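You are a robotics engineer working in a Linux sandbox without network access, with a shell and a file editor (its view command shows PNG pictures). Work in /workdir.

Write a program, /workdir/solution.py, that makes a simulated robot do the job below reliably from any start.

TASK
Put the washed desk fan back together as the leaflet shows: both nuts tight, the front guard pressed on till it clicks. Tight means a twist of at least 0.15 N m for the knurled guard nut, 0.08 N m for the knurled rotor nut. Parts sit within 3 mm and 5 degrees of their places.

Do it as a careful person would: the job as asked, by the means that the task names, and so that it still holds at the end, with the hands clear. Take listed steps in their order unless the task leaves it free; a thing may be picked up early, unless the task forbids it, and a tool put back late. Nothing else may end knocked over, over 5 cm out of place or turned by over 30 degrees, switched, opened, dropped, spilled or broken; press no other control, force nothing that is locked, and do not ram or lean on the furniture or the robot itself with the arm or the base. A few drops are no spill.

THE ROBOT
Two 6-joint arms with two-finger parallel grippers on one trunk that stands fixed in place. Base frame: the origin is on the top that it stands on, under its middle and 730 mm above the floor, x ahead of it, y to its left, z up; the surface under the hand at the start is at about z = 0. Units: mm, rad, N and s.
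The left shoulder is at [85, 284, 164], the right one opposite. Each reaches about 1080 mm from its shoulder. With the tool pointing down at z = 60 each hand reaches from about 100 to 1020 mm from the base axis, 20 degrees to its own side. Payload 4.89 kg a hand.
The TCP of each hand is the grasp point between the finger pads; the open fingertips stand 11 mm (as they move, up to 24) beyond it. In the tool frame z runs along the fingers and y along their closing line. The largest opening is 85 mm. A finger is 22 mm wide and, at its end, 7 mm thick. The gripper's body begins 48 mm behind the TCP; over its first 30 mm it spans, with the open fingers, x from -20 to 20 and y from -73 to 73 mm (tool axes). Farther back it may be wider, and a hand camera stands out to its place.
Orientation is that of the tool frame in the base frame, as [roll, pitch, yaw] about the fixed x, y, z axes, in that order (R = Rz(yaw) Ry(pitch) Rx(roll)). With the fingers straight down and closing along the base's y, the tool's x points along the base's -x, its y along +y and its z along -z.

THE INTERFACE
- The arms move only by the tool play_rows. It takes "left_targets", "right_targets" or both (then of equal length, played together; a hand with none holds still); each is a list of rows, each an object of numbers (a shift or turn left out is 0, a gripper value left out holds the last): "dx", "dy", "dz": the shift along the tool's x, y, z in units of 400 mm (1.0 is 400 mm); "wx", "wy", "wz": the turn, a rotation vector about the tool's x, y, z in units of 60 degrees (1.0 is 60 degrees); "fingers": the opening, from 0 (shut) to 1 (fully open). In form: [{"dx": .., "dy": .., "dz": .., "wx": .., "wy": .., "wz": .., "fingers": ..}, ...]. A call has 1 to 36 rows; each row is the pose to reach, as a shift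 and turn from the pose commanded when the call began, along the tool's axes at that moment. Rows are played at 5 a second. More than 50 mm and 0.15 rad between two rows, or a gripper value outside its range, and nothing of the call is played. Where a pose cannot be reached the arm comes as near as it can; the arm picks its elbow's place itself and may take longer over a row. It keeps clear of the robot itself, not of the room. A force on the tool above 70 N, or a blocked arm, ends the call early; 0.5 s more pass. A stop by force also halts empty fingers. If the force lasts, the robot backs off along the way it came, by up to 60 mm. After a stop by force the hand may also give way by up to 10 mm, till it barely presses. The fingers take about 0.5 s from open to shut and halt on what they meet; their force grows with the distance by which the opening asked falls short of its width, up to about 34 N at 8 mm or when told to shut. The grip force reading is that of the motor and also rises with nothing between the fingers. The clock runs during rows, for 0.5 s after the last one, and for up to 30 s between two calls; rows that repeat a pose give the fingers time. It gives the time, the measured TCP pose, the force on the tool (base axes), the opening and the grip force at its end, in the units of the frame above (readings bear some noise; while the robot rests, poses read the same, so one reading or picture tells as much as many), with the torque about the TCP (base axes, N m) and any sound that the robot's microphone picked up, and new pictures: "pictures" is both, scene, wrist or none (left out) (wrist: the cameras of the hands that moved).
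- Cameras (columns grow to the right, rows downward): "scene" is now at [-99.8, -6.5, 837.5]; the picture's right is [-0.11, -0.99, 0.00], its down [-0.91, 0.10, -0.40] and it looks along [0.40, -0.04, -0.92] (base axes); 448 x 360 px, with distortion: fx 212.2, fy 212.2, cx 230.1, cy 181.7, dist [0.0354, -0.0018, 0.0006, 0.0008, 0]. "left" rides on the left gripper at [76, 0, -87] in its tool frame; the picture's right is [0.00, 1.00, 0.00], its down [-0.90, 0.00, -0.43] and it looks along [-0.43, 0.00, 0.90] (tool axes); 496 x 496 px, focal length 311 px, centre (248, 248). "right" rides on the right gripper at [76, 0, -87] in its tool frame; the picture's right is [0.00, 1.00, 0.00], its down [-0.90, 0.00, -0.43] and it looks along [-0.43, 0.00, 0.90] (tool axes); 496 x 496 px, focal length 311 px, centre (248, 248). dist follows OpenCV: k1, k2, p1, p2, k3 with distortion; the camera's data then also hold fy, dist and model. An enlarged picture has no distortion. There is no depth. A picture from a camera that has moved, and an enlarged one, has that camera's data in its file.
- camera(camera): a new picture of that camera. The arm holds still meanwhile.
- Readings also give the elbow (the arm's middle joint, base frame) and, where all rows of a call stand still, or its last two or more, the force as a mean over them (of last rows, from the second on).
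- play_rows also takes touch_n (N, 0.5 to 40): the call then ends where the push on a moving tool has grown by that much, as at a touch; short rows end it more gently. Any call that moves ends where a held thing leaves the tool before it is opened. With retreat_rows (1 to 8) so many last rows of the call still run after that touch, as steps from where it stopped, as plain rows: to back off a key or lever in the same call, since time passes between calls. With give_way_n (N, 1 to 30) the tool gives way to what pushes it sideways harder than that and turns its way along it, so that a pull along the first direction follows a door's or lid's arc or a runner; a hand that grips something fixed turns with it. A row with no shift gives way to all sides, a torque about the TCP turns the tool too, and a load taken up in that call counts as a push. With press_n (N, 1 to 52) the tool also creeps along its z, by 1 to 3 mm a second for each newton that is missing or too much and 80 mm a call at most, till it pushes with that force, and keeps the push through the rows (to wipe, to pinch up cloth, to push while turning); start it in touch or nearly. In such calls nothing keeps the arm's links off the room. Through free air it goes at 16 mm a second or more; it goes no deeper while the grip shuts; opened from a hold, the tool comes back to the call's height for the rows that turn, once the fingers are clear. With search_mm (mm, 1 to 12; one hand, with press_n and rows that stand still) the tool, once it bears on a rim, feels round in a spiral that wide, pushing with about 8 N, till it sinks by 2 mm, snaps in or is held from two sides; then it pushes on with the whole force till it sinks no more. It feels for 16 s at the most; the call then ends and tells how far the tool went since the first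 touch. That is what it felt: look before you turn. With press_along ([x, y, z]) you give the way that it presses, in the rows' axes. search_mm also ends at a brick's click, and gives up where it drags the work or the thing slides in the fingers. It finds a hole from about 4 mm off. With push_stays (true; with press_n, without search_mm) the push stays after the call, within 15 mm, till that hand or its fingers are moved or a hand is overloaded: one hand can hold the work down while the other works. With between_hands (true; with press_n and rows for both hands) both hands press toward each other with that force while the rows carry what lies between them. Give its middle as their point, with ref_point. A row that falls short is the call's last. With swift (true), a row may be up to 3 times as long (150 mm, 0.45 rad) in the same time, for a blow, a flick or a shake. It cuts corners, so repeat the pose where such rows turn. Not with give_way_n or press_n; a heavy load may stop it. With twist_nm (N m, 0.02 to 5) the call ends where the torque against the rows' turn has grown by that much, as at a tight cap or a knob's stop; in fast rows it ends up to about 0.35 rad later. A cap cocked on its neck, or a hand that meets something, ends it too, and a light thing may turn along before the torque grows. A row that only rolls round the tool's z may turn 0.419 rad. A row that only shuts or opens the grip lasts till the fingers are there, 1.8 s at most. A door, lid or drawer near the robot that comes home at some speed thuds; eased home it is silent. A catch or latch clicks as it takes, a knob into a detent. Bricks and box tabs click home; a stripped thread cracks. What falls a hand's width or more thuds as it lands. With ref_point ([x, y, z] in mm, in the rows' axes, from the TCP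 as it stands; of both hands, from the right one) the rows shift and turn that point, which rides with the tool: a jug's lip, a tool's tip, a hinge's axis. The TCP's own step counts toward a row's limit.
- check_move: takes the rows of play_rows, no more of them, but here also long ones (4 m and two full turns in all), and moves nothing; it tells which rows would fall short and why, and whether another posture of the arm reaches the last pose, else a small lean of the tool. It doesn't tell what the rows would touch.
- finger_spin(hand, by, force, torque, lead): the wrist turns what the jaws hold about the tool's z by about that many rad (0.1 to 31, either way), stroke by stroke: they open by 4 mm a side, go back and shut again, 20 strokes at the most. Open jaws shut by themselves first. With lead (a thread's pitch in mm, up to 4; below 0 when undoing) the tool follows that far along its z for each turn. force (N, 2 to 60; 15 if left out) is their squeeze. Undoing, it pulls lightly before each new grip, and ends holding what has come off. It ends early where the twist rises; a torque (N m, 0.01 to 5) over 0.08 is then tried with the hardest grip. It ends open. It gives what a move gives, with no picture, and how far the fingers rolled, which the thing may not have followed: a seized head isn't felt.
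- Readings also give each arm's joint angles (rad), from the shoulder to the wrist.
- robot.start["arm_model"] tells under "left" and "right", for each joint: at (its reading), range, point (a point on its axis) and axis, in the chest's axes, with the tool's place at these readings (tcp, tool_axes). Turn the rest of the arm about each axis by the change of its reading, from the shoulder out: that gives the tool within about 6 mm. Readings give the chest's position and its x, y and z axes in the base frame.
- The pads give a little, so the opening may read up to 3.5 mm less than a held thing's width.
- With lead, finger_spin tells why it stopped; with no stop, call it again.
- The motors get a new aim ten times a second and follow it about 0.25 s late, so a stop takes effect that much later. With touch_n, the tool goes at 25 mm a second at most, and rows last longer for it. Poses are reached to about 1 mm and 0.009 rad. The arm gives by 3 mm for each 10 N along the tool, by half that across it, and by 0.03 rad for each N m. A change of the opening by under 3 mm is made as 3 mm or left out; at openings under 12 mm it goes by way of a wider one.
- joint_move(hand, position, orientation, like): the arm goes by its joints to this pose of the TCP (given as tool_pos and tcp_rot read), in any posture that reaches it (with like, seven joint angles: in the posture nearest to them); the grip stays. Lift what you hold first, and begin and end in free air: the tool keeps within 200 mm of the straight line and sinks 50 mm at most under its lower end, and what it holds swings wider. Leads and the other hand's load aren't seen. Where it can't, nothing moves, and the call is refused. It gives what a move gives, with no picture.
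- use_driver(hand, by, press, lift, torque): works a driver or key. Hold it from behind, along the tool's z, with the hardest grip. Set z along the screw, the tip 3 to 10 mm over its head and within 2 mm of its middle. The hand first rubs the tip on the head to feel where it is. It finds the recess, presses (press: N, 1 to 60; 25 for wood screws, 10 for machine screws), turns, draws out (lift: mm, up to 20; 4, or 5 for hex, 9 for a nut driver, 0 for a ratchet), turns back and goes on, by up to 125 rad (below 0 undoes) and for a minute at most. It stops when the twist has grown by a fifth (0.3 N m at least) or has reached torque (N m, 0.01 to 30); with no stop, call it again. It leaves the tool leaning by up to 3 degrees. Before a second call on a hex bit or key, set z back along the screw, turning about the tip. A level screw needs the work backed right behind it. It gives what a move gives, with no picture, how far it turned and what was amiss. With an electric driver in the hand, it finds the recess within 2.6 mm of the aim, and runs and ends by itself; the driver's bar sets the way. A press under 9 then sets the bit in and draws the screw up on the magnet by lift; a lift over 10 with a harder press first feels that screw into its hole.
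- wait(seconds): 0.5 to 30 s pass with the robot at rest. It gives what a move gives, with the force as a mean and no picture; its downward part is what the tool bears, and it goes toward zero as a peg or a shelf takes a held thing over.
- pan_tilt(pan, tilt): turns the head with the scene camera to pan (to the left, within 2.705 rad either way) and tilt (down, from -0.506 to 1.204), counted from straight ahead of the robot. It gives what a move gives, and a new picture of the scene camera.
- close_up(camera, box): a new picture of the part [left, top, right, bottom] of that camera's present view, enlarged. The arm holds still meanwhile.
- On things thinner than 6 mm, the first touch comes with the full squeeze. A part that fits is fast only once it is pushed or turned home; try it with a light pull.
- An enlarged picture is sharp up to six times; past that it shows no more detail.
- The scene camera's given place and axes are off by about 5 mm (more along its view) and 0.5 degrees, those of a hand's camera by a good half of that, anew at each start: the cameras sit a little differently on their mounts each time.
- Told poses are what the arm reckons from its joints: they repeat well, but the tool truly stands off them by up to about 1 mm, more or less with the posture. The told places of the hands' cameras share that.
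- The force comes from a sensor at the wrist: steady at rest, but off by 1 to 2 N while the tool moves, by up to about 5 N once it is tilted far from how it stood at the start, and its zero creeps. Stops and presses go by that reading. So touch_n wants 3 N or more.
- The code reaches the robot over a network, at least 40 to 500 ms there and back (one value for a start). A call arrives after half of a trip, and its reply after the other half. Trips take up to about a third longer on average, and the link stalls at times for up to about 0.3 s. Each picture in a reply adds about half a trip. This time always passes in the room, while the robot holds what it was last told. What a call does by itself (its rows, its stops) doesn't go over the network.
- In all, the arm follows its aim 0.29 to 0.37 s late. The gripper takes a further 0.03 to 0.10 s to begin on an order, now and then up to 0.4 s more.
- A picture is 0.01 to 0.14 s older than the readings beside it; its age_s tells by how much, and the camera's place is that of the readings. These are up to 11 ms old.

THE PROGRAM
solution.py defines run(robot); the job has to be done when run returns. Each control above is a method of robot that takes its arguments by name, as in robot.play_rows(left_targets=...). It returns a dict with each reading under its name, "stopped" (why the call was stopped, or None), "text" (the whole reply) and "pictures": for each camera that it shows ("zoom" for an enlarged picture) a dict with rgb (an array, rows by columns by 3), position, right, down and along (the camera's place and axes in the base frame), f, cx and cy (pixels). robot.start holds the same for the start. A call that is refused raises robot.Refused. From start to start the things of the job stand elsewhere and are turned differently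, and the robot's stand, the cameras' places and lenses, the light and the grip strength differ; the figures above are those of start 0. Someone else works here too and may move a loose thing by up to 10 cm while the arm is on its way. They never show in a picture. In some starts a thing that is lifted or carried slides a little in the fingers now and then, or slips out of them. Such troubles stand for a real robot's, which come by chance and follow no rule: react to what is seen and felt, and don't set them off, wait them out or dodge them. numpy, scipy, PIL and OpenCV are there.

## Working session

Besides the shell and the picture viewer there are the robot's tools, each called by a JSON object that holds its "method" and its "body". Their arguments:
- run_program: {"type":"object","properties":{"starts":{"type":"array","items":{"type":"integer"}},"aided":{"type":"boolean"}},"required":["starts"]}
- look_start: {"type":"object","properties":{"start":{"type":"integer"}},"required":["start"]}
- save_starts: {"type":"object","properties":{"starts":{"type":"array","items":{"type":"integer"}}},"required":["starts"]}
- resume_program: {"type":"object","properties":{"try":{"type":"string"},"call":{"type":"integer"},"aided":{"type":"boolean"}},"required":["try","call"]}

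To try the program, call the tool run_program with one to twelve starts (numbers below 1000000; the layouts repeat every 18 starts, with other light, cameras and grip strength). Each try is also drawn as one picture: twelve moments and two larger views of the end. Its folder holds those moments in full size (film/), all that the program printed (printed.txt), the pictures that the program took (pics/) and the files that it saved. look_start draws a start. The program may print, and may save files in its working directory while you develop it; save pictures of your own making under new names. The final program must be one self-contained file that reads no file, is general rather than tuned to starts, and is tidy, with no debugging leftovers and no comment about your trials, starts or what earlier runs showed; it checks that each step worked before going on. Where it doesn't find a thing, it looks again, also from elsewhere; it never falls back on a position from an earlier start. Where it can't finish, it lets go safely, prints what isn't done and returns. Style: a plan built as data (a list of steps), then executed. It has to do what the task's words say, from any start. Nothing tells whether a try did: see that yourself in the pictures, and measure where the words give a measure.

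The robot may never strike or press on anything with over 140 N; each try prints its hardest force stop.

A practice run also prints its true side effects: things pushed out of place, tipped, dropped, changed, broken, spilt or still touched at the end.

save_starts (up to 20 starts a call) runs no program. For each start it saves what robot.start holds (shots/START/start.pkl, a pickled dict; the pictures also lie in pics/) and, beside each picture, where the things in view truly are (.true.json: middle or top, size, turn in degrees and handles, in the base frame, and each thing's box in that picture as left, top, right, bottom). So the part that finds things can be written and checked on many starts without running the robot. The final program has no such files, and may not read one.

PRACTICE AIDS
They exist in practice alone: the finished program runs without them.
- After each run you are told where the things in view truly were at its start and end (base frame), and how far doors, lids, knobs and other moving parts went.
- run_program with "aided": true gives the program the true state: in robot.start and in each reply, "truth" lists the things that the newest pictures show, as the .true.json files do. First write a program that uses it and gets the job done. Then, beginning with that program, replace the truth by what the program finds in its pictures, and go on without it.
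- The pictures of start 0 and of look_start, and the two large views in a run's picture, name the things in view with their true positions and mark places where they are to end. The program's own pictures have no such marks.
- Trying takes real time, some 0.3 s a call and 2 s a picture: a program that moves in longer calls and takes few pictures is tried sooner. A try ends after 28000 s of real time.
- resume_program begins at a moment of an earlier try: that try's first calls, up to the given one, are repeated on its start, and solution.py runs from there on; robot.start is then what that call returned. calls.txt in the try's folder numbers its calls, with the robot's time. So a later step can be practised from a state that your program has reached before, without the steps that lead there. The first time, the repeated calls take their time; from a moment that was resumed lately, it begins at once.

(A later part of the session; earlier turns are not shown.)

```bash
cd /workdir; cat b.sh; wc -l dev/s*.py; cat dev/s1_base.py dev/s2_parts.py
```

```text
#!/bin/bash
cd /workdir; ./mk.sh dev/s1_base.py dev/s2_parts.py dev/s3_sight.py dev/s4_arm.py dev/s5_job.py "$@"
    99 dev/s1_base.py
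   150 dev/s2_parts.py
   352 dev/s3_sight.py
   392 dev/s4_arm.py
   555 dev/s5_job.py
     7 dev/st87.py
     1 dev/start.py
     8 dev/state.py
    16 dev/stats.py
  1580 total
"""Puts the washed desk fan back together: back guard, guard nut, rotor, rotor nut, front guard.

Units are mm, rad, N and N m. Places are in the robot's base frame unless a name says otherwise.
"""
from collections import namedtuple
from contextlib import suppress
from functools import cache
from itertools import islice, product

import cv2
import numpy as np
from scipy.ndimage import map_coordinates
from scipy.sparse.csgraph import dijkstra
from scipy.spatial.distance import cdist
from scipy.spatial.transform import Rotation

UP = np.array([0.0, 0.0, 1.0])
TOOL_DOWN = np.diag([-1.0, 1.0, -1.0])

Pose = namedtuple("Pose", "at axes")  # of a TCP
Place = namedtuple("Place", "foot axis")  # of a round part: the middle of its underside, and its own up


class Trouble(Exception):
    """Something did not go as meant; the step is taken up again from what is then seen."""


class NoWay(Trouble):
    """The arm has no clear way to where it was to go, and has not moved."""


def length(v):
    return np.linalg.norm(v, axis=-1)


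def dot(a, b):
    return np.sum(a * b, axis=-1)


def unit(v):
    return v / (length(v)[..., None] + 1e-12)


def turn(rotvec):
    return Rotation.from_rotvec(rotvec).as_matrix()


def turn_between(first, second):
    """The rotation vector, in the first axes, that leads to the second."""
    return Rotation.from_matrix(first.T @ second).as_rotvec()


def angle_between(a, b):
    return np.arccos(np.clip(dot(a, b), -1, 1))


def lean_of(axis):
    """The shortest rotation vector that takes UP to the axis."""
    return unit(np.cross(UP, axis) + [1e-9, 0, 0]) * angle_between(UP, axis)[..., None]


def tool_axes(yaw, lean=0.0, axis=UP):
    """A tool that points against the axis, turned about it, then leaned about its closing line."""
    return turn(lean_of(axis)) @ turn(UP * yaw) @ TOOL_DOWN @ turn([0, lean, 0])


def upright(at, z=0.0):
    return Place(np.array([at[0], at[1], z], float), UP)


def shifted(pose, by):
    return Pose(pose.at + by, pose.axes)


def backed_off(pose, by):
    return shifted(pose, -by * pose.axes[:, 2])


def apart(poses, pose):
    """How far each of the poses is from the one; a turn counts 100 mm a radian."""
    at, axes = map(np.array, zip(*poses))
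    return length(at - pose.at) + 100 * length(turn_between(pose.axes, axes))


def into_tool(pose, place):
    return Place((place.foot - pose.at) @ pose.axes, place.axis @ pose.axes)


def out_of_tool(pose, place):
    return Place(pose.at + pose.axes @ place.foot, pose.axes @ place.axis)


def spokes(axis, count):
    """Evenly spread directions at right angles to each axis: [..., count, 3]."""
    angles = (np.arange(count) + 0.5) * 2 * np.pi / count
    flat = np.stack([np.cos(angles), np.sin(angles), 0 * angles], axis=-1)
    return flat @ np.swapaxes(turn(lean_of(axis)), -1, -2)


# --------------------------------------------------------------------------------------------
# The parts. All are round, so each is told by radii and by heights over its own underside.
# --------------------------------------------------------------------------------------------

# A ring of material.
Ring = namedtuple("Ring", "inner outer low high")
# A circle along which about this share of the picture has this look.
Patch = namedtuple("Patch", "look radius z share")
# A circular edge. "faces" is +1 for an upper edge and -1 for a lower one. "wall" is +1 on an outer
# wall, -1 in a hole and 0 where it shows only with its face. The look is stronger on the part's
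# side. A crease shows all round. A knurled edge swings in and out by "wave", LOBES times a turn.
Edge = namedtuple("Edge", "look radius z faces wall crease wave", defaults=(1, False, 0))
LOBES = 12
# The fingers close on a wall of this width, this far from the axis, between these two heights.
Grip = namedtuple("Grip", "width opening offset low high")
# On the fan, the underside first meets its guide at the height "entry", comes to "rest" when it is
# set on, and ends at "seat".
Part = namedtuple("Part", "name radius height solid patches edges grip entry rest seat")

STAND = Part(
    "stand", 66, 165,
    solid=[Ring(0, 66, 0, 15), Ring(0, 56, 0, 100), Ring(0, 15, 100, 121), Ring(0, 5, 121, 165)],
    patches=[Patch("blue", 57, 12, 0.7), Patch("blue", 76, 0, 0), Patch("white", 27, 105, 0.9),
             Patch("blue", 27, 105, 0)],
    edges=[Edge("blue", 64.1, 2.6, -1), Edge("blue", 64.4, 12.3, 1), Edge("light", 37.8, 104.3, 1),
           Edge("any", 15, 118.8, 1, crease=True), Edge("any", 7.5, 120.1, -1),
           Edge("any", 7.5, 127.3, 1, crease=True), Edge("any", 4.05, 153.8, -1),
           Edge("any", 3.05, 165, 1, crease=True)],
    grip=None, entry=0, rest=0, seat=0)
BACK_GUARD = Part(
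    "back guard", 86, 40,
    solid=[Ring(16, 86, 0, 3), Ring(80, 86, 0, 40)],
    patches=[Patch("wires", 58, 10, 1), Patch("wires", 72, 20, 1), Patch("wires", 102, 20, 0),
             Patch("white", 29, 3, 0.9), Patch("blue", 10, 3, 0), Patch("blue", 58, 10, 0)],
    edges=[Edge("light", 85.25, 39.6, 1, crease=True), Edge("light", 81.8, 40.4, 1, -1, crease=True),
           Edge("light", 40.05, 3.4, 1, crease=True), Edge("light", 15.35, 3.3, 1, -1, crease=True)],
    grip=Grip(3, 24, 84, 27, 40), entry=121, rest=105, seat=105)
GUARD_NUT = Part(
    "guard nut", 24, 13,
    solid=[Ring(14, 24, 0, 13)],
    patches=[Patch("dark", 19, 12, 1), Patch("dark", 35, 5, 0), Patch("blue", 19, 12, 0)],
    edges=[Edge("dark", 23.9, -0.15, -1), Edge("dark", 23.35, 12.9, 1, wave=0.75),
           Edge("any", 14.85, 13, 1, 0, wave=0.5), Edge("any", 15.6, 0, -1, -1, crease=True), Edge("any", 24, 0, -1, 0)],
    grip=Grip(47, 62, 0, 2.5, 13), entry=121, rest=115, seat=108)
ROTOR = Part(
    "rotor", 70, 26,
    solid=[Ring(4, 18, 0, 26), Ring(18, 70, 0, 18)],
    patches=[Patch("navy", 11, 26, 1), Patch("blue", 32, 10, 0.7), Patch("blue", 52, 10, 0.6),
             Patch("navy", 52, 10, 0), Patch("blue", 80, 10, 0)],
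    edges=[Edge("deep", 17.95, 24.2, 1), Edge("any", 18.05, 24.25, 1, 0), Edge("any", 16.6, 26, 1, 0),
           Edge("any", 4.33, 25.8, 1, 0), Edge("deep", 17.5, -0.9, -1), Edge("any", 18, 0, -1, 0),
           Edge("any", 4.33, 0, -1, 0)],
    grip=Grip(36, 50, 0, 18, 26), entry=165, rest=127, seat=127)
ROTOR_NUT = Part(
    "rotor nut", 16, 20,
    solid=[Ring(0, 16, 0, 20)],
    patches=[Patch("red", 8, 14, 1), Patch("red", 28, 8, 0)],
    edges=[Edge("red", 15.8, -0.45, -1), Edge("red", 15.1, 17.3, 1), Edge("any", 15.05, 17.35, 1, crease=True),
           Edge("any", 15.8, 0, -1, 0), Edge("any", 4.1, 0, -1, 0)],
    grip=Grip(32, 48, 0, 5, 20), entry=165, rest=161, seat=153)
FRONT_GUARD = Part(
    "front guard", 90, 59,
    solid=[Ring(0, 22, 40, 59), Ring(22, 60, 36, 45), Ring(60, 80, 20, 42), Ring(80, 90, 0, 28)],
    patches=[Patch("blue", 12, 59, 1), Patch("wires", 45, 44, 1), Patch("wires", 68, 38, 1),
             Patch("blue", 38, 44, 0), Patch("wires", 108, 10, 0)],
    edges=[Edge("blue", 21.45, 55.6, 1), Edge("blue", 22.05, 44.75, -1), Edge("blue", 89.7, 9, 1),
           Edge("blue", 89.2, 1, -1)],
    grip=Grip(43, 56, 0, 46.5, 59), entry=148, rest=139, seat=138)
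PARTS = {part.name: part for part in (STAND, BACK_GUARD, GUARD_NUT, ROTOR, ROTOR_NUT, FRONT_GUARD)}
NUTS = (GUARD_NUT, ROTOR_NUT)
# How large parts are held that lie upside down. The heights then count from their tops.
UNDER_GRIPS = {ROTOR.name: Grip(36, 50, 0, 22, 26), FRONT_GUARD.name: Grip(9, 26, 85.5, 47, 59)}
# The outline of one of the rotor's three blades: radii, and half the angle that it spans there.
# Its one side lies low and its other side high.
BLADE = [(26, 0.66), (35, 0.72), (46, 0.74), (58, 0.66), (64, 0.54), (68, 0.38)]
BLADE_SIDES = [(-1, 4), (1, 15.5)]

# The leaflet stands like a tent: its width, its height, and how far its ridge and its back lie
# behind its front foot.
LEAFLET_WIDTH, LEAFLET_HEIGHT, LEAFLET_RIDGE, LEAFLET_DEPTH = 420, 265, 133, 193


def skin(part, place):
    """Points on the corners of a part's rings."""
    corners = {(ring.outer, z) for ring in part.solid for z in (ring.low, ring.high)}
    return np.concatenate([place.foot + z * place.axis + r * spokes(place.axis, max(8, int(r / 2.6)))
                           for r, z in sorted(corners)])


def lying(part, spot, axis):
    """The Place of a part that lies on the spot, upright, upside down or on its side as the axis has it."""
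    axis = np.sign(axis[2]) * UP if abs(axis[2]) > 0.7 else unit(axis * [1, 1, 0])
    return Place(spot + (part.height / 2 if axis[2] else part.radius) * UP - part.height / 2 * axis, axis)


def ways_up(part):
    """Where the part's axis may point when it has come to rest after a fall."""
    return [UP, -UP, *spokes(UP, 8)] if part in NUTS else [UP, -UP] if part.name in UNDER_GRIPS else [UP]


def postures(part, spot):
    return [lying(part, spot, axis) for axis in ways_up(part)]


def grip_of(part, place):
    return UNDER_GRIPS.get(part.name, part.grip) if place.axis[2] < -0.7 else part.grip


def spot_under(part, place):
    """The point of the table under the part's middle."""
    return (place.foot + part.height / 2 * place.axis) * [1, 1, 0]


def lowest(part, place):
    return skin(part, place)[:, 2].min()


def gap_to_part(points, part, place):
    offset = points - place.foot
    z = offset @ place.axis
    r = np.sqrt(np.maximum(dot(offset, offset) - z * z, 0))
    return np.min([np.hypot(np.maximum(np.maximum(ring.inner - r, r - ring.outer), 0),
                            np.maximum(np.maximum(ring.low - z, z - ring.high), 0))
                   for ring in part.solid], axis=0)


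class Room:
    """What is known of the table and the things on it."""

    def __init__(self):
        self.places = {}
        self.leaflet = None  # Pose of the middle of its front foot; x points to its back
        self.left_wall = np.inf

    def gap(self, points, without=()):
        """How far each point is from the nearest thing other than the table."""
        gaps = [self.left_wall - points[..., 1]]
        gaps += [gap_to_part(points, PARTS[name], place)
                 for name, place in self.places.items() if name not in without]
        if self.leaflet is not None:
            back, side, z = np.moveaxis((points - self.leaflet.at) @ self.leaflet.axes, -1, 0)
            rear = LEAFLET_DEPTH - LEAFLET_RIDGE
            gaps.append(np.max([
                (z * LEAFLET_RIDGE - back * LEAFLET_HEIGHT) / np.hypot(LEAFLET_RIDGE, LEAFLET_HEIGHT),
                (z * rear + (back - LEAFLET_DEPTH) * LEAFLET_HEIGHT) / np.hypot(rear, LEAFLET_HEIGHT),
                np.abs(side) - LEAFLET_WIDTH / 2, z - LEAFLET_HEIGHT], axis=0))
            gaps.append(self.leaflet.at[0] + LEAFLET_DEPTH - points[..., 0])
        return np.min(gaps, axis=0)
```

```bash
cd /workdir; cat dev/s3_sight.py
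```

```text
# --------------------------------------------------------------------------------------------
# Sight: rough search by patches of colour, then a close fit to edges.
# --------------------------------------------------------------------------------------------

# A fitted place, and the share of the part's visible edges that lie where it puts them.
Fit = namedtuple("Fit", "place support")
UNSEEN = Fit(None, 0)
# How far a fit may stray from its first guess: along three axes (mm), and in tilt about them (rad).
ON_TABLE = (20, 20, 0.001, 1e-5, 1e-5, 1e-5)
NEARBY = (6, 6, 0.001, 1e-5, 1e-5, 0.3)
ON_FAN = (3, 3, 3, 0.04, 0.04, 0.04)
ANYHOW = (8, 8, 8, 0.35, 0.35, 0.35)
IN_FINGERS = (5, 0.7, 5, 0.02, 0.2, 0.05)
HELD_FAST = (1, 0.7, 0.02, 0.001, 0.002, 0.001)
LEAST_SUPPORT, FAIR_SUPPORT, SURE_SUPPORT = 0.33, 0.45, 0.62
MOUNT_SPREAD = (2.5, 2.5, 2.5, 0.005, 0.005, 0.005)
# The step across an edge, in each look, that counts as half sure.
EDGE_STEP = {"blue": 0.05, "red": 0.05, "dark": 0.05, "light": 0.04, "deep": 0.03, "any": 0.04}


def ramp(values, zero, one):
    return np.clip((values - zero) / (one - zero), 0, 1)


class View:
    """One picture, with the robot masked out and its colours taken relative to its own grey."""

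    def __init__(self, picture, hidden, distance, tool=np.eye(3), mount=np.zeros(6)):
        self.told_at = np.array(picture["position"], float)
        self.told_axes = np.array([picture[key] for key in ("right", "down", "along")], float)
        self.focal, self.middle = picture["f"], np.array([picture["cx"], picture["cy"]]) - 0.5
        self.tool, self.mount = tool, mount
        rgb = np.asarray(picture["rgb"], np.float32)
        self.free = np.ones(rgb.shape[:2], np.uint8)
        for points in hidden:
            self.hide(points)
        mean = rgb.mean(axis=2)
        grey = (self.free > 0) & (np.ptp(rgb, axis=2) < 0.3 * mean) & (mean > 65)
        rgb = rgb / (np.median(rgb[grey], axis=0) if grey.sum() > 500 else 130.0)
        smooth = cv2.GaussianBlur(rgb.astype(np.float32), (0, 0), 0.8)
        red, green, blue = np.moveaxis(smooth, 2, 0)
        light = smooth.mean(axis=2)
        blueness, redness = (blue - red) / (blue + red + 0.1), (red - green) / (red + green + 0.1)
        pixels_per_mm = self.focal / distance
        shade = np.log(rgb.mean(axis=2) + 0.2).astype(np.float32)
        fine = cv2.GaussianBlur(shade, (0, 0), max(0.5, 0.4 * pixels_per_mm))
        ripple = np.abs(fine - cv2.GaussianBlur(shade, (0, 0), max(1.5, 2.5 * pixels_per_mm)))
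        ripple = cv2.GaussianBlur(ripple, (0, 0), max(2.0, 3.5 * pixels_per_mm))
        is_blue = ramp(blueness, 0.1, 0.22)
        around = (int(90 * pixels_per_mm),) * 2
        surroundings = (cv2.blur(light * self.free, around) + 1e-3) / (cv2.blur(1.0 * self.free, around) + 1e-3)
        self.looks = {"blue": is_blue, "navy": is_blue * ramp(red, 0.6, 0.48), "red": ramp(redness, 0.12, 0.3),
                      "dark": ramp(smooth.max(axis=2) / surroundings, 0.8, 0.6), "wires": ramp(ripple, 0.015, 0.04),
                      "white": ramp(smooth.min(axis=2), 1.04, 1.2)}
        self.shades = {"blue": [blueness], "red": [redness], "dark": [-light], "light": [light],
                       "deep": [-np.log(red + 0.2)], "any": [red, blue]}

    @property
    def at(self):
        return self.told_at + self.tool @ self.mount[:3]

    @property
    def axes(self):
        return self.told_axes @ turn(self.tool @ self.mount[3:]).T

    def project(self, points):
        local = (points - self.at) @ self.axes.T
        return self.middle + self.focal * local[..., :2] / np.maximum(local[..., 2:], 1e-3)

    def hide(self, points):
        """Masks out the hull of the points."""
        points = points[(points - self.at) @ self.axes[2] > 25]
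        if len(points) > 2:
            outline = cv2.convexHull(np.clip(self.project(points), -2e4, 2e4).round().astype(np.int32))
            cv2.fillConvexPoly(self.free, outline, 0)

    def hide_leaflet(self, leaflet):
        profile = [(-3, 0), (LEAFLET_RIDGE, LEAFLET_HEIGHT), (LEAFLET_DEPTH, 0)]
        self.hide(leaflet.at + np.array([[back, side * (LEAFLET_WIDTH / 2 + 3), z]
                                         for back, z in profile for side in (-1, 1)]) @ leaflet.axes.T)

    def read(self, image, pixels):
        flat = pixels.reshape(-1, 2)
        return map_coordinates(image, [flat[:, 1], flat[:, 0]], order=1, mode="constant").reshape(pixels.shape[:-1])

    def sees(self, pixels):
        size = np.array(self.free.shape[::-1])
        column, row = np.moveaxis(np.clip(pixels.round(), 0, size - 1).astype(int), -1, 0)
        return (self.free[row, column] > 0) & np.all((pixels > 0.5) & (pixels < size - 1.5), axis=-1)

    def shows(self, part, place):
        return self.sees(self.project(skin(part, place))).mean() > 0.3


def marks_of(part):
    return [(patch.look, patch.radius * spokes(UP, 8 if patch.radius < 15 else 16) + patch.z * UP, patch.share)
            for patch in part.patches]


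def mismatch(views, marks, origins, frames):
    """How badly the marks (look, points, share) agree with the pictures, for each origin and frame."""
    errors = []
    for look, local, share in marks:
        points = origins[:, None] + local @ np.swapaxes(frames, -1, -2)
        total, count = np.zeros(len(origins)), np.zeros(len(origins))
        for view in views:
            pixels = view.project(points)
            seen = view.sees(pixels)
            total += (view.read(view.looks[look], pixels) * seen).sum(axis=1)
            count += seen.sum(axis=1)
        trust = np.minimum(count / (0.4 * len(local)), 1)
        errors.append(trust * (total / np.maximum(count, 1) - share) ** 2 + (1 - trust) * 0.3)
    return np.sqrt(np.mean(errors, axis=0))


def climb(cost, guesses, spread, rounds=9, kept=40):
    """Breeds ever closer guesses from the best ones. Gives the last of them, best first."""
    random = np.random.default_rng(0)
    for k in range(rounds + 1):
        best = guesses[np.argsort(cost(guesses))[:kept]]
        young = np.repeat(best, 12, axis=0)
        guesses = np.concatenate([best, young + random.normal(size=young.shape) * spread * 0.75 ** k])
    return best


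def grid(*axes):
    return np.stack(np.meshgrid(*axes, indexing="ij"), axis=-1).reshape(-1, len(axes)).astype(float)


def outline(edge, place, view, count):
    """Points round an edge, the directions that lead off the part there, and which of them show."""
    foot, axis = place.foot[..., None, :], place.axis[..., None, :]
    radial = spokes(place.axis, count)
    points = foot + edge.z * axis + edge.radius * radial
    sight = unit(view.at - points)
    face_seen, wall_seen = edge.faces * dot(axis, sight) > 0, edge.wall * dot(radial, sight) > 0
    across = unit(np.cross(np.cross(axis, radial), sight))
    outward = edge.wall * radial + edge.faces * axis * ~(face_seen & wall_seen)[..., None]
    across *= np.sign(dot(across, outward))[..., None]
    return points, across, (face_seen != wall_seen) | (face_seen & edge.crease)


def step_down(edge, inside, outside):
    """How much the edge's look falls from the part's side to the other."""
    drops = np.asarray(inside) - np.asarray(outside)
    return np.sqrt(np.mean(drops ** 2, axis=0)) if edge.look == "any" else np.maximum(drops[0], 0)


def contrast(views, edges, places, straddle=1.5):
    """How plainly the edges show, from 0 to 1, for each of many places."""
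    total = count = 0
    for view, edge in product(views, edges):
        points, across, shown = outline(edge, places, view, 20)
        aside = across * np.maximum(straddle, 1.2 * length(points - view.at) / view.focal)[..., None]
        inner, outer = view.project(points - aside), view.project(points + aside)
        shown &= view.sees(inner) & view.sees(outer)
        drop = step_down(edge, *([view.read(shade, pixels) for shade in view.shades[edge.look]]
                                 for pixels in (inner, outer)))
        total = total + np.sum(shown * drop / (drop + 2 * EDGE_STEP[edge.look]), axis=-1)
        count = count + shown.sum(axis=-1)
    return total / np.maximum(count, 12)


def trace(edge, place, view, window):
    """Looks across an edge: its points, their directions, how far off it is seen, how surely, the pixel size."""
    points, across, shown = outline(edge, place, view, int(np.clip(4 * edge.radius, 32, 96)))
    pixel = length(place.foot + edge.z * place.axis - view.at) / view.focal
    window = max(window, 3 * pixel) + edge.wave
    steps = np.linspace(-window, window, 33)
    pixels = view.project(points[:, None] + steps[:, None] * across[:, None])
    seen = shown & view.sees(pixels[:, 10:23:6]).all(axis=1)
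    points, across, pixels = points[seen], across[seen], pixels[seen]
    half = int(np.clip(round(1.2 * pixel / (steps[1] - steps[0])), 1, 6))
    profiles = np.array([view.read(shade, pixels) for shade in view.shades[edge.look]])
    drop = step_down(edge, profiles[..., :-2 * half], profiles[..., 2 * half:])
    drop *= view.sees(pixels[:, :-2 * half]) & view.sees(pixels[:, 2 * half:])
    steps = steps[half:-half]
    sureness = drop / (drop + 3 * EDGE_STEP[edge.look])
    peak = np.argmax(sureness * np.exp(-0.5 * (steps / window) ** 2), axis=1)
    top = drop[np.arange(len(peak)), peak]
    near = np.abs(np.arange(len(steps)) - peak[:, None]) <= half + 1
    weights = np.maximum(drop - 0.5 * top[:, None], 0) * near + 1e-9
    offsets = weights @ steps / weights.sum(axis=1)
    if edge.wave:
        lobes = np.exp(2j * np.pi * LOBES * np.flatnonzero(seen) / len(seen))
        lobes *= dot(across, spokes(place.axis, len(seen))[seen])
        offsets -= edge.wave * np.real(lobes * np.exp(1j * np.angle(np.vdot(lobes, offsets * top))))
    return points, across, offsets, top ** 2 / (top ** 2 + EDGE_STEP[edge.look] ** 2), pixel


def fit_edges(views, edges, guess, spread=ON_TABLE, frame=np.eye(3), reach=6.0, mount=None):
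    """Moves the guess till its edges lie on those seen. With `mount`, the camera's mounting moves too."""
    place, strayed = guess, np.zeros(12)
    stiffness = 1 / np.square([*spread, *(MOUNT_SPREAD if mount is not None else [1e-6] * 6)])
    if mount is not None:
        strayed[6:] = mount
    windows = [w for w in (12, 8, 6, 4, 4, 2.5, 2.5, 1.5, 1.5, 1.0, 1.0, 1.0) if w <= reach]
    for window in windows:
        normal, pull = np.diag(stiffness), -stiffness * strayed
        agreed = looked = 0
        for view, edge in product(views, edges):
            points, across, offsets, sureness, pixel = trace(edge, place, view, window)
            slopes = np.hstack([across @ frame, np.cross(points - place.foot, across) @ frame,
                                -across @ view.tool, -np.cross(points - view.at, across) @ view.tool])
            weights = sureness / (1 + (offsets / max(0.25 * window, pixel)) ** 2) / (0.6 + 2 * pixel) ** 2
            normal += slopes.T @ (slopes * weights[:, None])
            pull += slopes.T @ (offsets * weights)
            agreed += np.sum(sureness * (np.abs(offsets) < max(0.55, pixel)))
            looked += len(points)
        change = np.linalg.solve(normal, pull)
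        strayed += change
        place = Place(place.foot + frame @ change[:3], turn(frame @ change[3:6]) @ place.axis)
        if mount is not None:
            mount += change[6:]
    return Fit(place, agreed / max(looked, 30))


def spread_out(points, apart, count):
    """The first few of the points that do not crowd an earlier one."""
    kept = []
    while len(points) and len(kept) < count:
        kept.append(points[0])
        points = points[length(points[:, :3] - points[0, :3]) > apart]
    return kept


def misfit(views, part, places):
    """How badly the part at each of many places agrees with the pictures, by patches and edges."""
    return (mismatch(views, marks_of(part), places.foot, turn(lean_of(places.axis)))
            + 0.5 * (1 - contrast(views, part.edges, places)))


def misfit_of(views, part, fit):
    return misfit(views, part, Place(fit.place.foot[None], fit.place.axis[None]))[0]


def has_colour(views, part, place):
    """Whether the part's own colour shows at that place."""
    return mismatch(views, marks_of(part)[:1], place.foot[None], turn(lean_of(place.axis)))[0] < 0.35


def best_of(fits):
    return max(fits, key=lambda fit: fit.support, default=UNSEEN)


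def likeliest(views, part, fits):
    return sorted(fits, key=lambda fit: misfit_of(views, part, fit) - 0.25 * fit.support)


def blade_mismatch(view, place):
    """How badly the rotor's blades, turned as suits best, agree with the picture. This tells which way up it is."""
    marks = [("blue", np.array([turn((blade * 2 * np.pi / 3 + side * (span + margin / r)) * UP) @ [r + margin * (r > 50), 0, z]
                                for blade, (r, span), (side, z) in product(range(3), BLADE, BLADE_SIDES)]), margin < 0)
             for margin in (-1.2, 1.2)]
    frames = turn(lean_of(place.axis)) @ turn(np.outer(np.arange(0, 2 * np.pi / 3, 0.015), UP))
    return mismatch([view], marks, np.tile(place.foot, (len(frames), 1)), frames).min()


def likely_feet(views, part, feet, count, axis=UP):
    """The few of these points at which the part best agrees with the pictures' colours."""
    marks, frame = marks_of(part), turn(lean_of(axis))
    feet = feet[mismatch(views, marks[:1], feet, frame) < 0.5]
    errors = mismatch(views, marks, feet, frame)
    return spread_out(feet[np.argsort(errors)][np.sort(errors) < 0.45], 25, count)


def find_on_table(views, part, around=None, within=0, axis=UP):
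    """The likeliest Fits of the part on the table, anywhere or near a point; upright, or as the axis has it."""
    step, height = 4 if part in NUTS else 6, [lying(part, 0 * UP, axis).foot[2]]
    if around is None:
        feet = grid(np.arange(-60, 640, step), np.arange(-640, 700, step), height)
    else:
        feet = grid(*[np.arange(-within, within + 1, step) + value for value in around[:2]], height)
    fits = []
    for foot in likely_feet(views, part, feet, 3, axis):
        nearby = foot + grid(np.arange(-12, 13, 2), np.arange(-12, 13, 2), [0])
        foot = climb(lambda some: misfit(views, part, Place(some, axis + 0 * some)), nearby, 1 - UP, 3, 5)[0]
        fits.append(fit_edges(views, part.edges, Place(foot, axis), reach=2.5))
    return likeliest(views, part, fits)


def find_near(views, part, guess, spread, frame=np.eye(3)):
    """The Fit of the part where it may have shifted and tilted from the guess by about the spread."""
    pivot = part.patches[0].z

    def places(changes):
        axes = turn(changes[..., 3:] @ frame.T) @ guess.axis
        return Place(guess.foot + changes[..., :3] @ frame.T + pivot * (guess.axis - axes), axes)

    changes = np.random.default_rng(0).normal(size=(1200, 6)) * spread * np.linspace(0, 2, 1200)[:, None]
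    best = climb(lambda some: misfit(views, part, places(some)) + 0.003 * length(some / spread) ** 2,
                 changes, np.array(spread) / 2, 7, 20)[0]
    stayed, moved = (fit_edges(views, part.edges, start, spread, frame, reach)
                     for start, reach in ((guess, 4), (places(best), 2.5)))
    better = (moved.support > stayed.support + 0.04
              and misfit_of(views, part, moved) < misfit_of(views, part, stayed) + 0.02)
    return moved if better else stayed


def find_fallen(views, part, fan):
    """The likeliest Fits of the part lying anyhow on the fan that stands there."""
    reach = np.arange(-BACK_GUARD.radius, BACK_GUARD.radius, 4 if part in NUTS else 8)
    offsets = grid(reach, reach, np.arange(96, 180, 6))
    feet = likely_feet(views, part, fan + offsets[length(offsets[:, :2]) < BACK_GUARD.radius], 2)
    fits = [best_of(find_near(views, part, guess, ANYHOW) for guess in postures(part, foot)) for foot in feet]
    return likeliest(views, part, [fit for fit in fits if fit.support > FAIR_SUPPORT
                                   and length(spot_under(part, fit.place) - fan) < BACK_GUARD.radius])


def find_leaflet(overview, views):
    """The Pose of the leaflet, a busy, white-edged sheet that slopes up from the bare table; or None.

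    The head's overview shows all of it; the hands' views then tell its place more truly.
    """
    slope = unit(np.array([LEAFLET_RIDGE, 0.0, LEAFLET_HEIGHT]))
    half, along = LEAFLET_WIDTH / 2, np.linspace(-1, 1, 15)

    def on_sheet(sides, ups):
        return np.array([up * slope + [0, side, 0] for side, up in product(sides, ups)])

    rising = np.linspace(10, 200, 10)
    marks = [("white", on_sheet(along * (half - 8), [4]), 1),
             ("white", grid([-6], along * (half - 8), [0]), 0),
             ("wires", on_sheet(along * (half - 30), [45, 100, 190]), 1),
             ("wires", grid([-22], along * half, [0]), 0)]
    for side in (-1, 1):
        marks += [("white", on_sheet([side * (half - 5)], rising), 1),
                  ("wires", on_sheet([side * (half + 22)], rising), 0),
                  ("white", on_sheet(side * (half + np.array([6, 12, 20])), [4, 12, 20]), 0)]

    def cost(guesses, pictures):
        return mismatch(pictures, marks, guesses * [1, 1, 0], turn(guesses * UP))

    spread = np.array([5, 12, 0.03])
    guesses = grid(np.arange(260, 640, 10), np.arange(-300, 500, 25), np.arange(-0.3, 0.31, 0.05))
    rough = climb(lambda some: cost(some, [overview]), guesses, spread)[:1]
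    if cost(rough, [overview])[0] > 0.55:
        return None
    best = climb(lambda some: cost(some, views) + 0.01 * length((some - rough) / [20, 10, 0.03]) ** 2,
                 rough + grid(np.arange(-30, 31, 2), [0], [0]), spread / 2)[0]
    return Pose(best * [1, 1, 0], turn(best * UP))


def find_left_wall(view, beyond):
    """The first long, straight border of the table left of `beyond`, or the end of what is seen of it."""
    sides = np.arange(beyond, beyond + 400, 2.0)
    pixels = view.project(grid(np.arange(60, 340, 8), sides, [0]).reshape(-1, len(sides), 3))
    light = view.read(view.shades["light"][0], pixels)
    steps = np.where(view.sees(pixels[:, 3:]) & view.sees(pixels[:, :-3]), np.abs(light[:, 3:] - light[:, :-3]), 1)
    return sides[np.argmax(np.percentile(steps, 25, axis=0) > 0.06)]
```

```bash
cd /workdir; cat dev/s4_arm.py
```

```text
# --------------------------------------------------------------------------------------------
# The arms: reach, clearance, routes and moves.
# --------------------------------------------------------------------------------------------

UPPER_ARM, FOREARM, WRIST_LINK, TOOL_LENGTH = 425, 392, 100, 242
SHOULDER_SIDE, ELBOW_SIDE, WRIST_SIDE = 138, -131, 127
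ARM_SIDE = SHOULDER_SIDE + ELBOW_SIDE + WRIST_SIDE
ELBOW_LIMIT, ROLL_LIMIT = 2.74, 3.06
FULL_OPENING, FINGER_HALF_WIDTH = 85, 11
CAMERA_AT, CAMERA_SLANT, CAMERA_FOCAL, CAMERA_MIDDLE = np.array([76.0, 0.0, -87.0]), 0.444, 311, 248
MAST = np.array([[np.interp(z, [200, 500], [12, -70]), 0, z, 50] for z in range(0, 500, 40)] + [[45, 0, 115, 46]])
TRAVEL_GAPS = (12, 5)  # the gap kept on the way; the narrower one only where there is no other way
MOST_LEAN = 0.92  # of the hand, with its fingers at the table
TOUCH, PULL = 4, 6  # N
GIVE = 0.3  # mm that the arm gives along the tool for each newton
BATCH = 100  # poses checked at once
PAD_BALLS, TRUNK_BALLS = 16, 18  # so many of the first balls of a hand are its pads; of an arm, its trunk


def fingertip(opening):
    """How far the fingertips stand beyond the TCP."""
    return np.interp(opening, [0, 20, 36, 48, 58, 71, 85], [23.8, 24.2, 22.9, 21.3, 19.4, 16, 11])


def hand_balls(opening):
    """Balls (x, y, z, radius) in the tool frame that stand for the fingers, and for the rest."""
    tip, half = fingertip(opening), opening / 2
    fingers = [[x, side * (half + 4), tip - back, 4.5]
               for side in (-1, 1) for x in (-6.5, 6.5) for back in (4.5, 13, 22, 31)]
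    links = [[0, side * (half + out), tip - back, radius]
             for side in (-1, 1) for out, back, radius in ((10, 30, 10), (14, 44, 14))]
    links += [[0, side * y, z, radius]
              for side in (-1, 1) for y, z, radius in ((half / 2 + 28, -56, 19), (50, -80, 26))]
    body = [[0, 0, -z, 42] for z in (88, 130, 170, 210, 250, 275)]
    fittings = [[78, 0, -99, 26], [50, 0, -125, 22], [-40, 0, -90, 23], [-40, 0, -118, 23]]
    return np.array(fingers + links + body + fittings, float)


def gap_to_balls(points, balls):
    return np.min(cdist(points.reshape(-1, 3), balls[:, :3]) - balls[:, 3], axis=1).reshape(points.shape[:-1])


def hulls_of(balls):
    round_about = unit(grid([-1, 0, 1], [-1, 0, 1], [-1, 0, 1]))
    return [ball[:3] + 1.1 * ball[3] * round_about for ball in balls]


class Arm:
    def __init__(self, link, room, name):
        self.link, self.room, self.name = link, room, name
        self.side = 1 if name == "right" else -1
        self.shoulder = np.add(link.readings["arm_model"][name]["point"][0], link.readings["chest position"])
        self.other = None
        self.held = None  # the part in the fingers
        self.in_hand = None  # its Place in the tool frame
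        self.trail = [self.pose]  # its last route
        self.mount = np.zeros(6)  # how far the camera sits off its told place and axes

    def reading(self, what):
        return self.link.readings[f"{self.name}_{what}"]

    @property
    def pose(self):
        return Pose(np.array(self.reading("tool_pos"), float),
                    Rotation.from_euler("xyz", self.reading("tcp_rot")).as_matrix())

    # Reach and clearance, for many poses at once.

    def posture(self, at, axes):
        """Whether each pose is in reach, the wrist's roll there, and balls that stand for the arm."""
        along = axes[:, :, 2]
        wrist = at - TOOL_LENGTH * along
        x, y, _ = (wrist - self.shoulder).T
        aside = ARM_SIDE / np.maximum(np.hypot(x, y), ARM_SIDE)
        heading = np.arctan2(y, x) - self.side * np.arcsin(aside)
        ahead = np.stack([np.cos(heading), np.sin(heading), 0 * heading], axis=-1)
        across = np.cross(UP, ahead)
        wrist_link = unit(np.cross(along, across))
        span = wrist - WRIST_LINK * wrist_link - self.shoulder
        out, up = dot(span, ahead), span[:, 2]
        bend = np.arccos(np.clip((out ** 2 + up ** 2 - UPPER_ARM ** 2 - FOREARM ** 2)
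                                 / (2 * UPPER_ARM * FOREARM), -1, 1))
        lift = np.arctan2(out, up) - np.arctan2(FOREARM * np.sin(bend), UPPER_ARM + FOREARM * np.cos(bend))
        roll = np.arctan2(dot(axes[:, :, 1], wrist_link), -dot(axes[:, :, 0], wrist_link))
        reached = ((aside < 0.9) & (bend > 0.4) & (bend < ELBOW_LIMIT) & (np.abs(roll) < ROLL_LIMIT)
                   & (np.abs(dot(along, across)) < 0.85))
        inward = self.side * across
        root = self.shoulder + SHOULDER_SIDE * inward
        elbow = root + UPPER_ARM * (np.sin(lift)[:, None] * ahead + np.cos(lift)[:, None] * UP)
        cuff = wrist - WRIST_LINK * wrist_link - WRIST_SIDE * inward
        shoulder = self.shoulder + 0 * at
        limbs = [(shoulder * [1, 1, 0], shoulder, 76, 1), (shoulder - 130 * UP, shoulder + 10 * UP, 66, 4),
                 (shoulder, root + 10 * inward, 64, 4), (root, elbow, 58, 9),
                 (elbow + 10 * inward, elbow + ELBOW_SIDE * inward, 64, 4),
                 (elbow + ELBOW_SIDE * inward, cuff, 52, 9), (cuff - 15 * inward, cuff + WRIST_SIDE * inward, 48, 4),
                 (wrist - (WRIST_LINK + 15) * wrist_link, wrist, 46, 4)]
        balls = [np.column_stack([first + share * (last - first), np.full(len(at), radius)])
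                 for first, last, radius, count in limbs for share in np.linspace(0, 1, count)]
        return reached, roll, np.stack(balls, axis=1)

    def balls(self):
        """Balls that stand for the arm and hand as they are now."""
        at, axes = self.pose
        hand = hand_balls(self.reading("opening"))
        hand[:, :3] = at + hand[:, :3] @ axes.T
        return np.concatenate([self.posture(at[None], axes[None])[2][0], hand])

    def hulls(self):
        """Clouds of points whose hulls cover the arm and hand in a picture."""
        (at, axes), opening = self.pose, self.reading("opening")
        half, tip = opening / 2, fingertip(opening)
        fingers = [at + grid([-12, 12], side * np.array([half - 0.7, half + 10]), [tip + 0.7, tip - 42]) @ axes.T
                   for side in (-1, 1)]
        return fingers + hulls_of(self.balls())

    def clearance(self, poses, opening=None, without=()):
        """The least gap of arm, hand and load to anything, at each pose; -inf where out of reach.

        The finger pads and the load may touch the parts named in `without`.
        """
        if len(poses) > BATCH:
            return np.concatenate([self.clearance(poses[k:k + BATCH], opening, without)
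                                   for k in range(0, len(poses), BATCH)])
        at, axes = (np.array(column) for column in zip(*poses))
        reached, _, arm = self.posture(at, axes)
        local = hand_balls(self.reading("opening") if opening is None else opening)
        hand_count = len(local)
        if self.held:
            load = skin(self.held, self.in_hand)
            local = np.concatenate([local, np.column_stack([load, np.ones(len(load))])])
        points, radii = at[:, None] + local[:, :3] @ np.swapaxes(axes, 1, 2), local[:, 3]
        trunk, limbs = arm[:, :TRUNK_BALLS], arm[:, TRUNK_BALLS:]
        foreign = np.concatenate([self.other.balls(), MAST])
        gaps = [self.room.gap(points, without) - radii,
                self.room.gap(points[:, PAD_BALLS:hand_count]) - radii[PAD_BALLS:hand_count],
                self.room.gap(limbs[..., :3]) - limbs[..., 3],
                (points[..., 2] - radii)[:, :hand_count] + 1,
                np.min(length(points[:, :, None] - trunk[:, None, :, :3]) - trunk[:, None, :, 3], axis=2) - radii,
                gap_to_balls(points, foreign) - radii,
                gap_to_balls(limbs[..., :3], foreign) - limbs[..., 3]]
        return np.where(reached, np.min([gap.min(axis=1) for gap in gaps], axis=0), -np.inf)

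    def roll_at(self, pose):
        return self.posture(pose.at[None], pose.axes[None])[1][0]

    # Routes run in coordinates about the arm's own foot: reach, bearing, height, lean (2) and spin.

    def coordinates(self, pose):
        x, y, _ = pose.at - self.shoulder
        bearing = np.arctan2(y, x)
        local = turn(-bearing * UP) @ pose.axes @ TOOL_DOWN
        lean = lean_of(local[:, 2])
        spin = turn_between(turn(lean), local)[2]
        spin += 2 * np.pi * np.round((-self.roll_at(pose) - self.side * 0.4 - spin) / (2 * np.pi))
        return np.array([np.hypot(x, y), bearing, pose.at[2], lean[0], lean[1], spin])

    def poses_at(self, points):
        reach, bearing, z, lean_x, lean_y, spin = np.array(points).T
        at = np.column_stack([self.shoulder[0] + reach * np.cos(bearing),
                              self.shoulder[1] + reach * np.sin(bearing), z])
        axes = (turn(np.outer(bearing, UP)) @ turn(np.column_stack([lean_x, lean_y, 0 * z]))
                @ turn(np.outer(spin, UP)) @ TOOL_DOWN)
        return [Pose(*pair) for pair in zip(at, axes)]

    def poses_along(self, corners, step, swing=0.12):
        points = []
        for first, last in zip(corners, corners[1:]):
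            change = last - first
            way = length(change[:3] * [1, max(first[0], last[0]), 1])
            angle = abs(change[1] + change[5]) + length(change[3:5]) + abs(change[1]) * length(first[3:5])
            count = int(np.ceil(max(way / step, angle / swing) - 1e-6))
            points += [first + change * (k + 1) / count for k in range(count)]
        return self.poses_at(points or corners[-1:])

    def plain_routes(self, first, last, clear):
        """Clear lists of corners, from the plainest on. A load stays low over the table for as long as it can."""
        def at_height(point, z):
            return np.concatenate([point[:2], [z], point[3:]])

        low, high = sorted((first[2], last[2]))
        routes = []
        if self.held and last[2] > first[2]:
            corners = [first + share * (last - first) for share in (1, 0.85, 0.7, 0.55, 0.4, 0.25, 0.1, 0, -0.1, -0.25)]
            routes += [[first, at_height(corner, low), at_height(corner, high), last] for corner in corners]
        if not self.held or high - low < 30:
            routes.append([first, last])
        routes += [[first, at_height(first, z), at_height(last, z), last]
                   for z in [high] + [z for z in (120, 180, 240, 300, 360, 430) if z > high + 15]]
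        return (corners for corners in routes if clear(self.poses_along(corners, 12)).all())

    def detours(self, first, last, clear):
        """Clear lists of corners through a web of points that are strewn about the plain way, shortest first."""
        random, count = np.random.default_rng(0), 500
        points = first + np.clip(random.uniform(-0.4, 1.4, (count, 1)), 0, 1) * (last - first)
        points[:, 3:5] *= random.uniform(size=(count, 1))
        points += random.normal(size=(count, 6)) * random.uniform(0.3, 1.5, (count, 1)) * [90, 0.25, 90, 0, 0, 0.4]
        points[:, 2] = np.maximum(points[:, 2], min(first[2], last[2]))
        points = np.vstack([first, last, points[clear(self.poses_at(points))]])
        costs = length((points[:, None] - points) * [1, 400, 1, 200, 200, 60]) ** 1.2
        passable = cache(lambda a, b: clear(self.poses_along(points[[a, b]], 12)).all())
        for _ in range(200):
            onward = dijkstra(costs, indices=1, return_predecessors=True)[1]
            if onward[0] < 0:
                return
            path = [0]
            while path[-1] != 1:
                path.append(onward[path[-1]])
            legs = list(zip(path, path[1:]))
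            blocked = [leg for leg in legs if not passable(*leg)]
            if not blocked:
                yield points[path]
            for a, b in blocked or legs:
                costs[a, b] = costs[b, a] = np.inf

    def route(self, routes, gap, goal, *then):
        """Corners of a way to the goal that keeps the gap and that the robot can follow (and on through `then`)."""
        start = self.pose
        ends = self.clearance([start, goal])

        def clear(poses):
            gone, to_go = apart(poses, start), apart(poses, goal)
            needed = np.minimum(np.minimum(ends[0] + 0.25 * gone, ends[1] + 0.25 * to_go), gap)
            gaps = self.clearance(poses)
            return (gaps >= needed - 2) & (np.isfinite(gaps) | (gone < 25))

        if ends[1] > 0:
            for corners in islice(routes(self.coordinates(start), self.coordinates(goal), clear), 3):
                poses = self.poses_along(corners, 12)
                if self.can_follow(poses[::-(len(poses) // 30 + 1)][::-1] + list(then)):
                    return corners
        return None

    # Moves. Rows are reckoned from the measured pose, so a repeated move takes out what was left.

    def rows(self, poses, opening=None):
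        at, axes = self.pose
        rows, swing = [], np.zeros(3)
        for pose in poses:
            short = turn_between(axes, pose.axes)
            swing = min((short, short - 2 * np.pi * unit(short)), key=lambda way: length(way - swing))
            rows.append(dict(zip(("dx", "dy", "dz", "wx", "wy", "wz"),
                                 map(float, [*(pose.at - at) @ axes / 400, *swing * 3 / np.pi]))))
        if opening is not None:
            rows = [dict(row, fingers=opening / FULL_OPENING) for row in rows]
        return {f"{self.name}_targets": rows}

    def can_follow(self, poses):
        try:
            return "fall short" not in self.link.ask("check_move", **self.rows(poses))["text"]
        except Trouble:
            return False

    def play(self, poses, opening=None, **options):
        """Plays the poses. Tells whether a stop that was asked for (a touch, a twist, a find) ended them."""
        for batch in (poses[k:k + 24] for k in range(0, len(poses), 24)):
            stopped = self.link.ask("play_rows", **self.rows(batch, opening), **options)["stopped"]
            if self.held and self.reading("opening") < self.held.grip.width * 0.4 and opening is None:
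                raise Trouble(f"the {self.held.name} left the fingers")
            if stopped and ("asked" in stopped or "search_mm" in options):
                return True
            if stopped:
                raise Trouble(f"the {self.name} arm stopped: {stopped}")
            if "press_n" not in options and length(self.pose.at - batch[-1].at) > 10:
                raise Trouble(f"the {self.name} arm fell short")
        return False

    def straight(self, goal, step=25):
        at, axes = self.pose
        swing = turn_between(axes, goal.axes)
        count = int(max(1, np.ceil(length(goal.at - at) / step), np.ceil(length(swing) / 0.12)))
        return [Pose(at + (goal.at - at) * k / count, axes @ turn(swing * k / count)) for k in range(1, count + 1)]

    def slide(self, goal, **options):
        return self.play(self.straight(goal) + [goal], **options)

    def settle(self, goal, within=0.25):
        for _ in range(3):
            at, axes = self.pose
            if length(goal.at - at) < within and length(turn_between(axes, goal.axes)) < within / 50:
                break
            self.slide(goal)

    def travel(self, goals, opening=None):
        """Goes to the first goal that has a clear way. Each goal is a pose and those to follow it."""
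        if opening is not None and abs(opening - self.reading("opening")) > 3:
            self.set_fingers(opening)
        searches = [(self.plain_routes, goals[:6]), (self.detours, goals[:1]), (self.plain_routes, goals[6:]),
                    (self.detours, goals[1::len(goals) // 4 + 1])]
        for (routes, some), gap in product(searches, TRAVEL_GAPS):
            for way in some:
                if (corners := self.route(routes, gap, *way)) is not None:
                    self.trail = [self.pose] + self.poses_along(corners, 28 if self.held else 38)
                    self.play(self.trail[1:] + way[:1])
                    self.settle(way[0], 1.5)
                    return way
        raise NoWay(f"the {self.name} arm has no clear way")

    def back_out(self):
        """Goes back along its last route, from the nearest point of it."""
        way, self.trail = self.trail[np.argmin(apart(self.trail, self.pose))::-1], self.trail[:1]
        self.play(self.straight(way[0]) + way, touch_n=2 * TOUCH)

    def stand_straight(self, at):
        """Sets the hand upright at a point close by, with its wrist in the middle of its range."""
        goal = Pose(at, tool_axes(self.roll_at(Pose(at, tool_axes(0)))))
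        self.play(self.poses_along([self.coordinates(self.pose), self.coordinates(goal)], 10) + [goal])
        self.settle(goal, 0.5)

    def press(self, **how):
        """Presses down, then eases off."""
        self.play([self.pose] * 8, **how)
        self.slide(shifted(self.pose, max(self.reading("force")[2], 0) * GIVE * UP))

    def set_fingers(self, opening):
        self.play([self.pose] * 2, opening)

    def look(self, point, half=None):
        """A View from the hand's camera: whole, or enlarged to `half` mm each way round the point."""
        at, axes = self.pose
        sight = ((point - at) @ axes - CAMERA_AT) @ turn([0, -CAMERA_SLANT, 0])
        reach = max(CAMERA_FOCAL * (half or np.inf) / max(sight[2], 1), CAMERA_MIDDLE / 6)
        if reach < CAMERA_MIDDLE - 10:
            middle = CAMERA_MIDDLE + CAMERA_FOCAL * np.array([sight[1], -sight[0]]) / sight[2]
            middle = np.clip(middle, reach + 1, 2 * CAMERA_MIDDLE - reach - 1).round()
            box = [int(value) for value in (*(middle - int(reach)), *(middle + int(reach)))]
            picture = self.link.ask("close_up", camera=self.name, box=box)["pictures"]["zoom"]
        else:
            picture = self.link.ask("camera", camera=self.name)["pictures"][self.name]
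        return View(picture, self.hulls() + self.other.hulls() + hulls_of(MAST), length(sight), axes, self.mount)

    def views_of(self, part, place):
        """A View of the part's wide edges, and an enlarged one of its narrow ones."""
        views = []
        for wide in (True, False):
            rings = np.array([(edge.radius, edge.z) for edge in part.edges if (edge.radius > 30) == wide])
            if len(rings):
                low, high = rings[:, 1].min(), rings[:, 1].max()
                views.append(self.look(place.foot + (low + high) / 2 * place.axis,
                                       1.2 * np.hypot(rings[:, 0].max(), (high - low) / 2) + 8))
        return views

    # The load.

    @property
    def load(self):
        return out_of_tool(self.pose, self.in_hand)

    def bringing(self, foot, yaw=0.0):
        """The pose that stands the load there, turned by yaw: as nearly upright as the hand can lean for it."""
        base, up = self.in_hand
        slant = angle_between(up, -UP)
        if slant > MOST_LEAN + np.pi / 2:
            base, up = base + self.held.height * up, -up
        elif slant > MOST_LEAN:
            middle, up = base + self.held.height / 2 * up, unit(up * up[2] - UP)
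            base = middle - self.held.radius * up
        axes = turn(yaw * UP) @ turn(-lean_of(self.pose.axes @ up)) @ self.pose.axes
        return Pose(foot - axes @ base, axes)

    def measure_load(self):
        """Looks how the load sits in the fingers.

        One camera tells depth and tilt poorly, so these are left as they were unless the load has plainly slid.
        """
        part, before, axes = self.held, self.load, self.pose.axes
        views = self.views_of(part, before)
        fit = fit_edges(views, part.edges, before, HELD_FAST, axes, 2.5)
        slid = find_near(views, part, before, IN_FINGERS, axes)
        if slid.support > fit.support + (0.1 if length(fit.place.foot - before.foot) < 1.2 else -0.03):
            fit = slid
        if fit.support < LEAST_SUPPORT:
            raise Trouble(f"the {part.name} is not seen in the fingers")
        self.in_hand = into_tool(self.pose, fit.place)


class Link:
    """The robot, with its latest readings and the sounds that it has heard."""

    def __init__(self, robot):
        self.robot, self.readings, self.sounds = robot, dict(robot.start), []

    def ask(self, control, **arguments):
        try:
            reply = getattr(self.robot, control)(**arguments)
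        except self.robot.Refused as refusal:
            raise Trouble(f"{control} was refused: {refusal}") from refusal
        self.readings.update(reply)
        if reply.get("heard"):
            self.sounds.append(str(reply["heard"]))
        return reply
```

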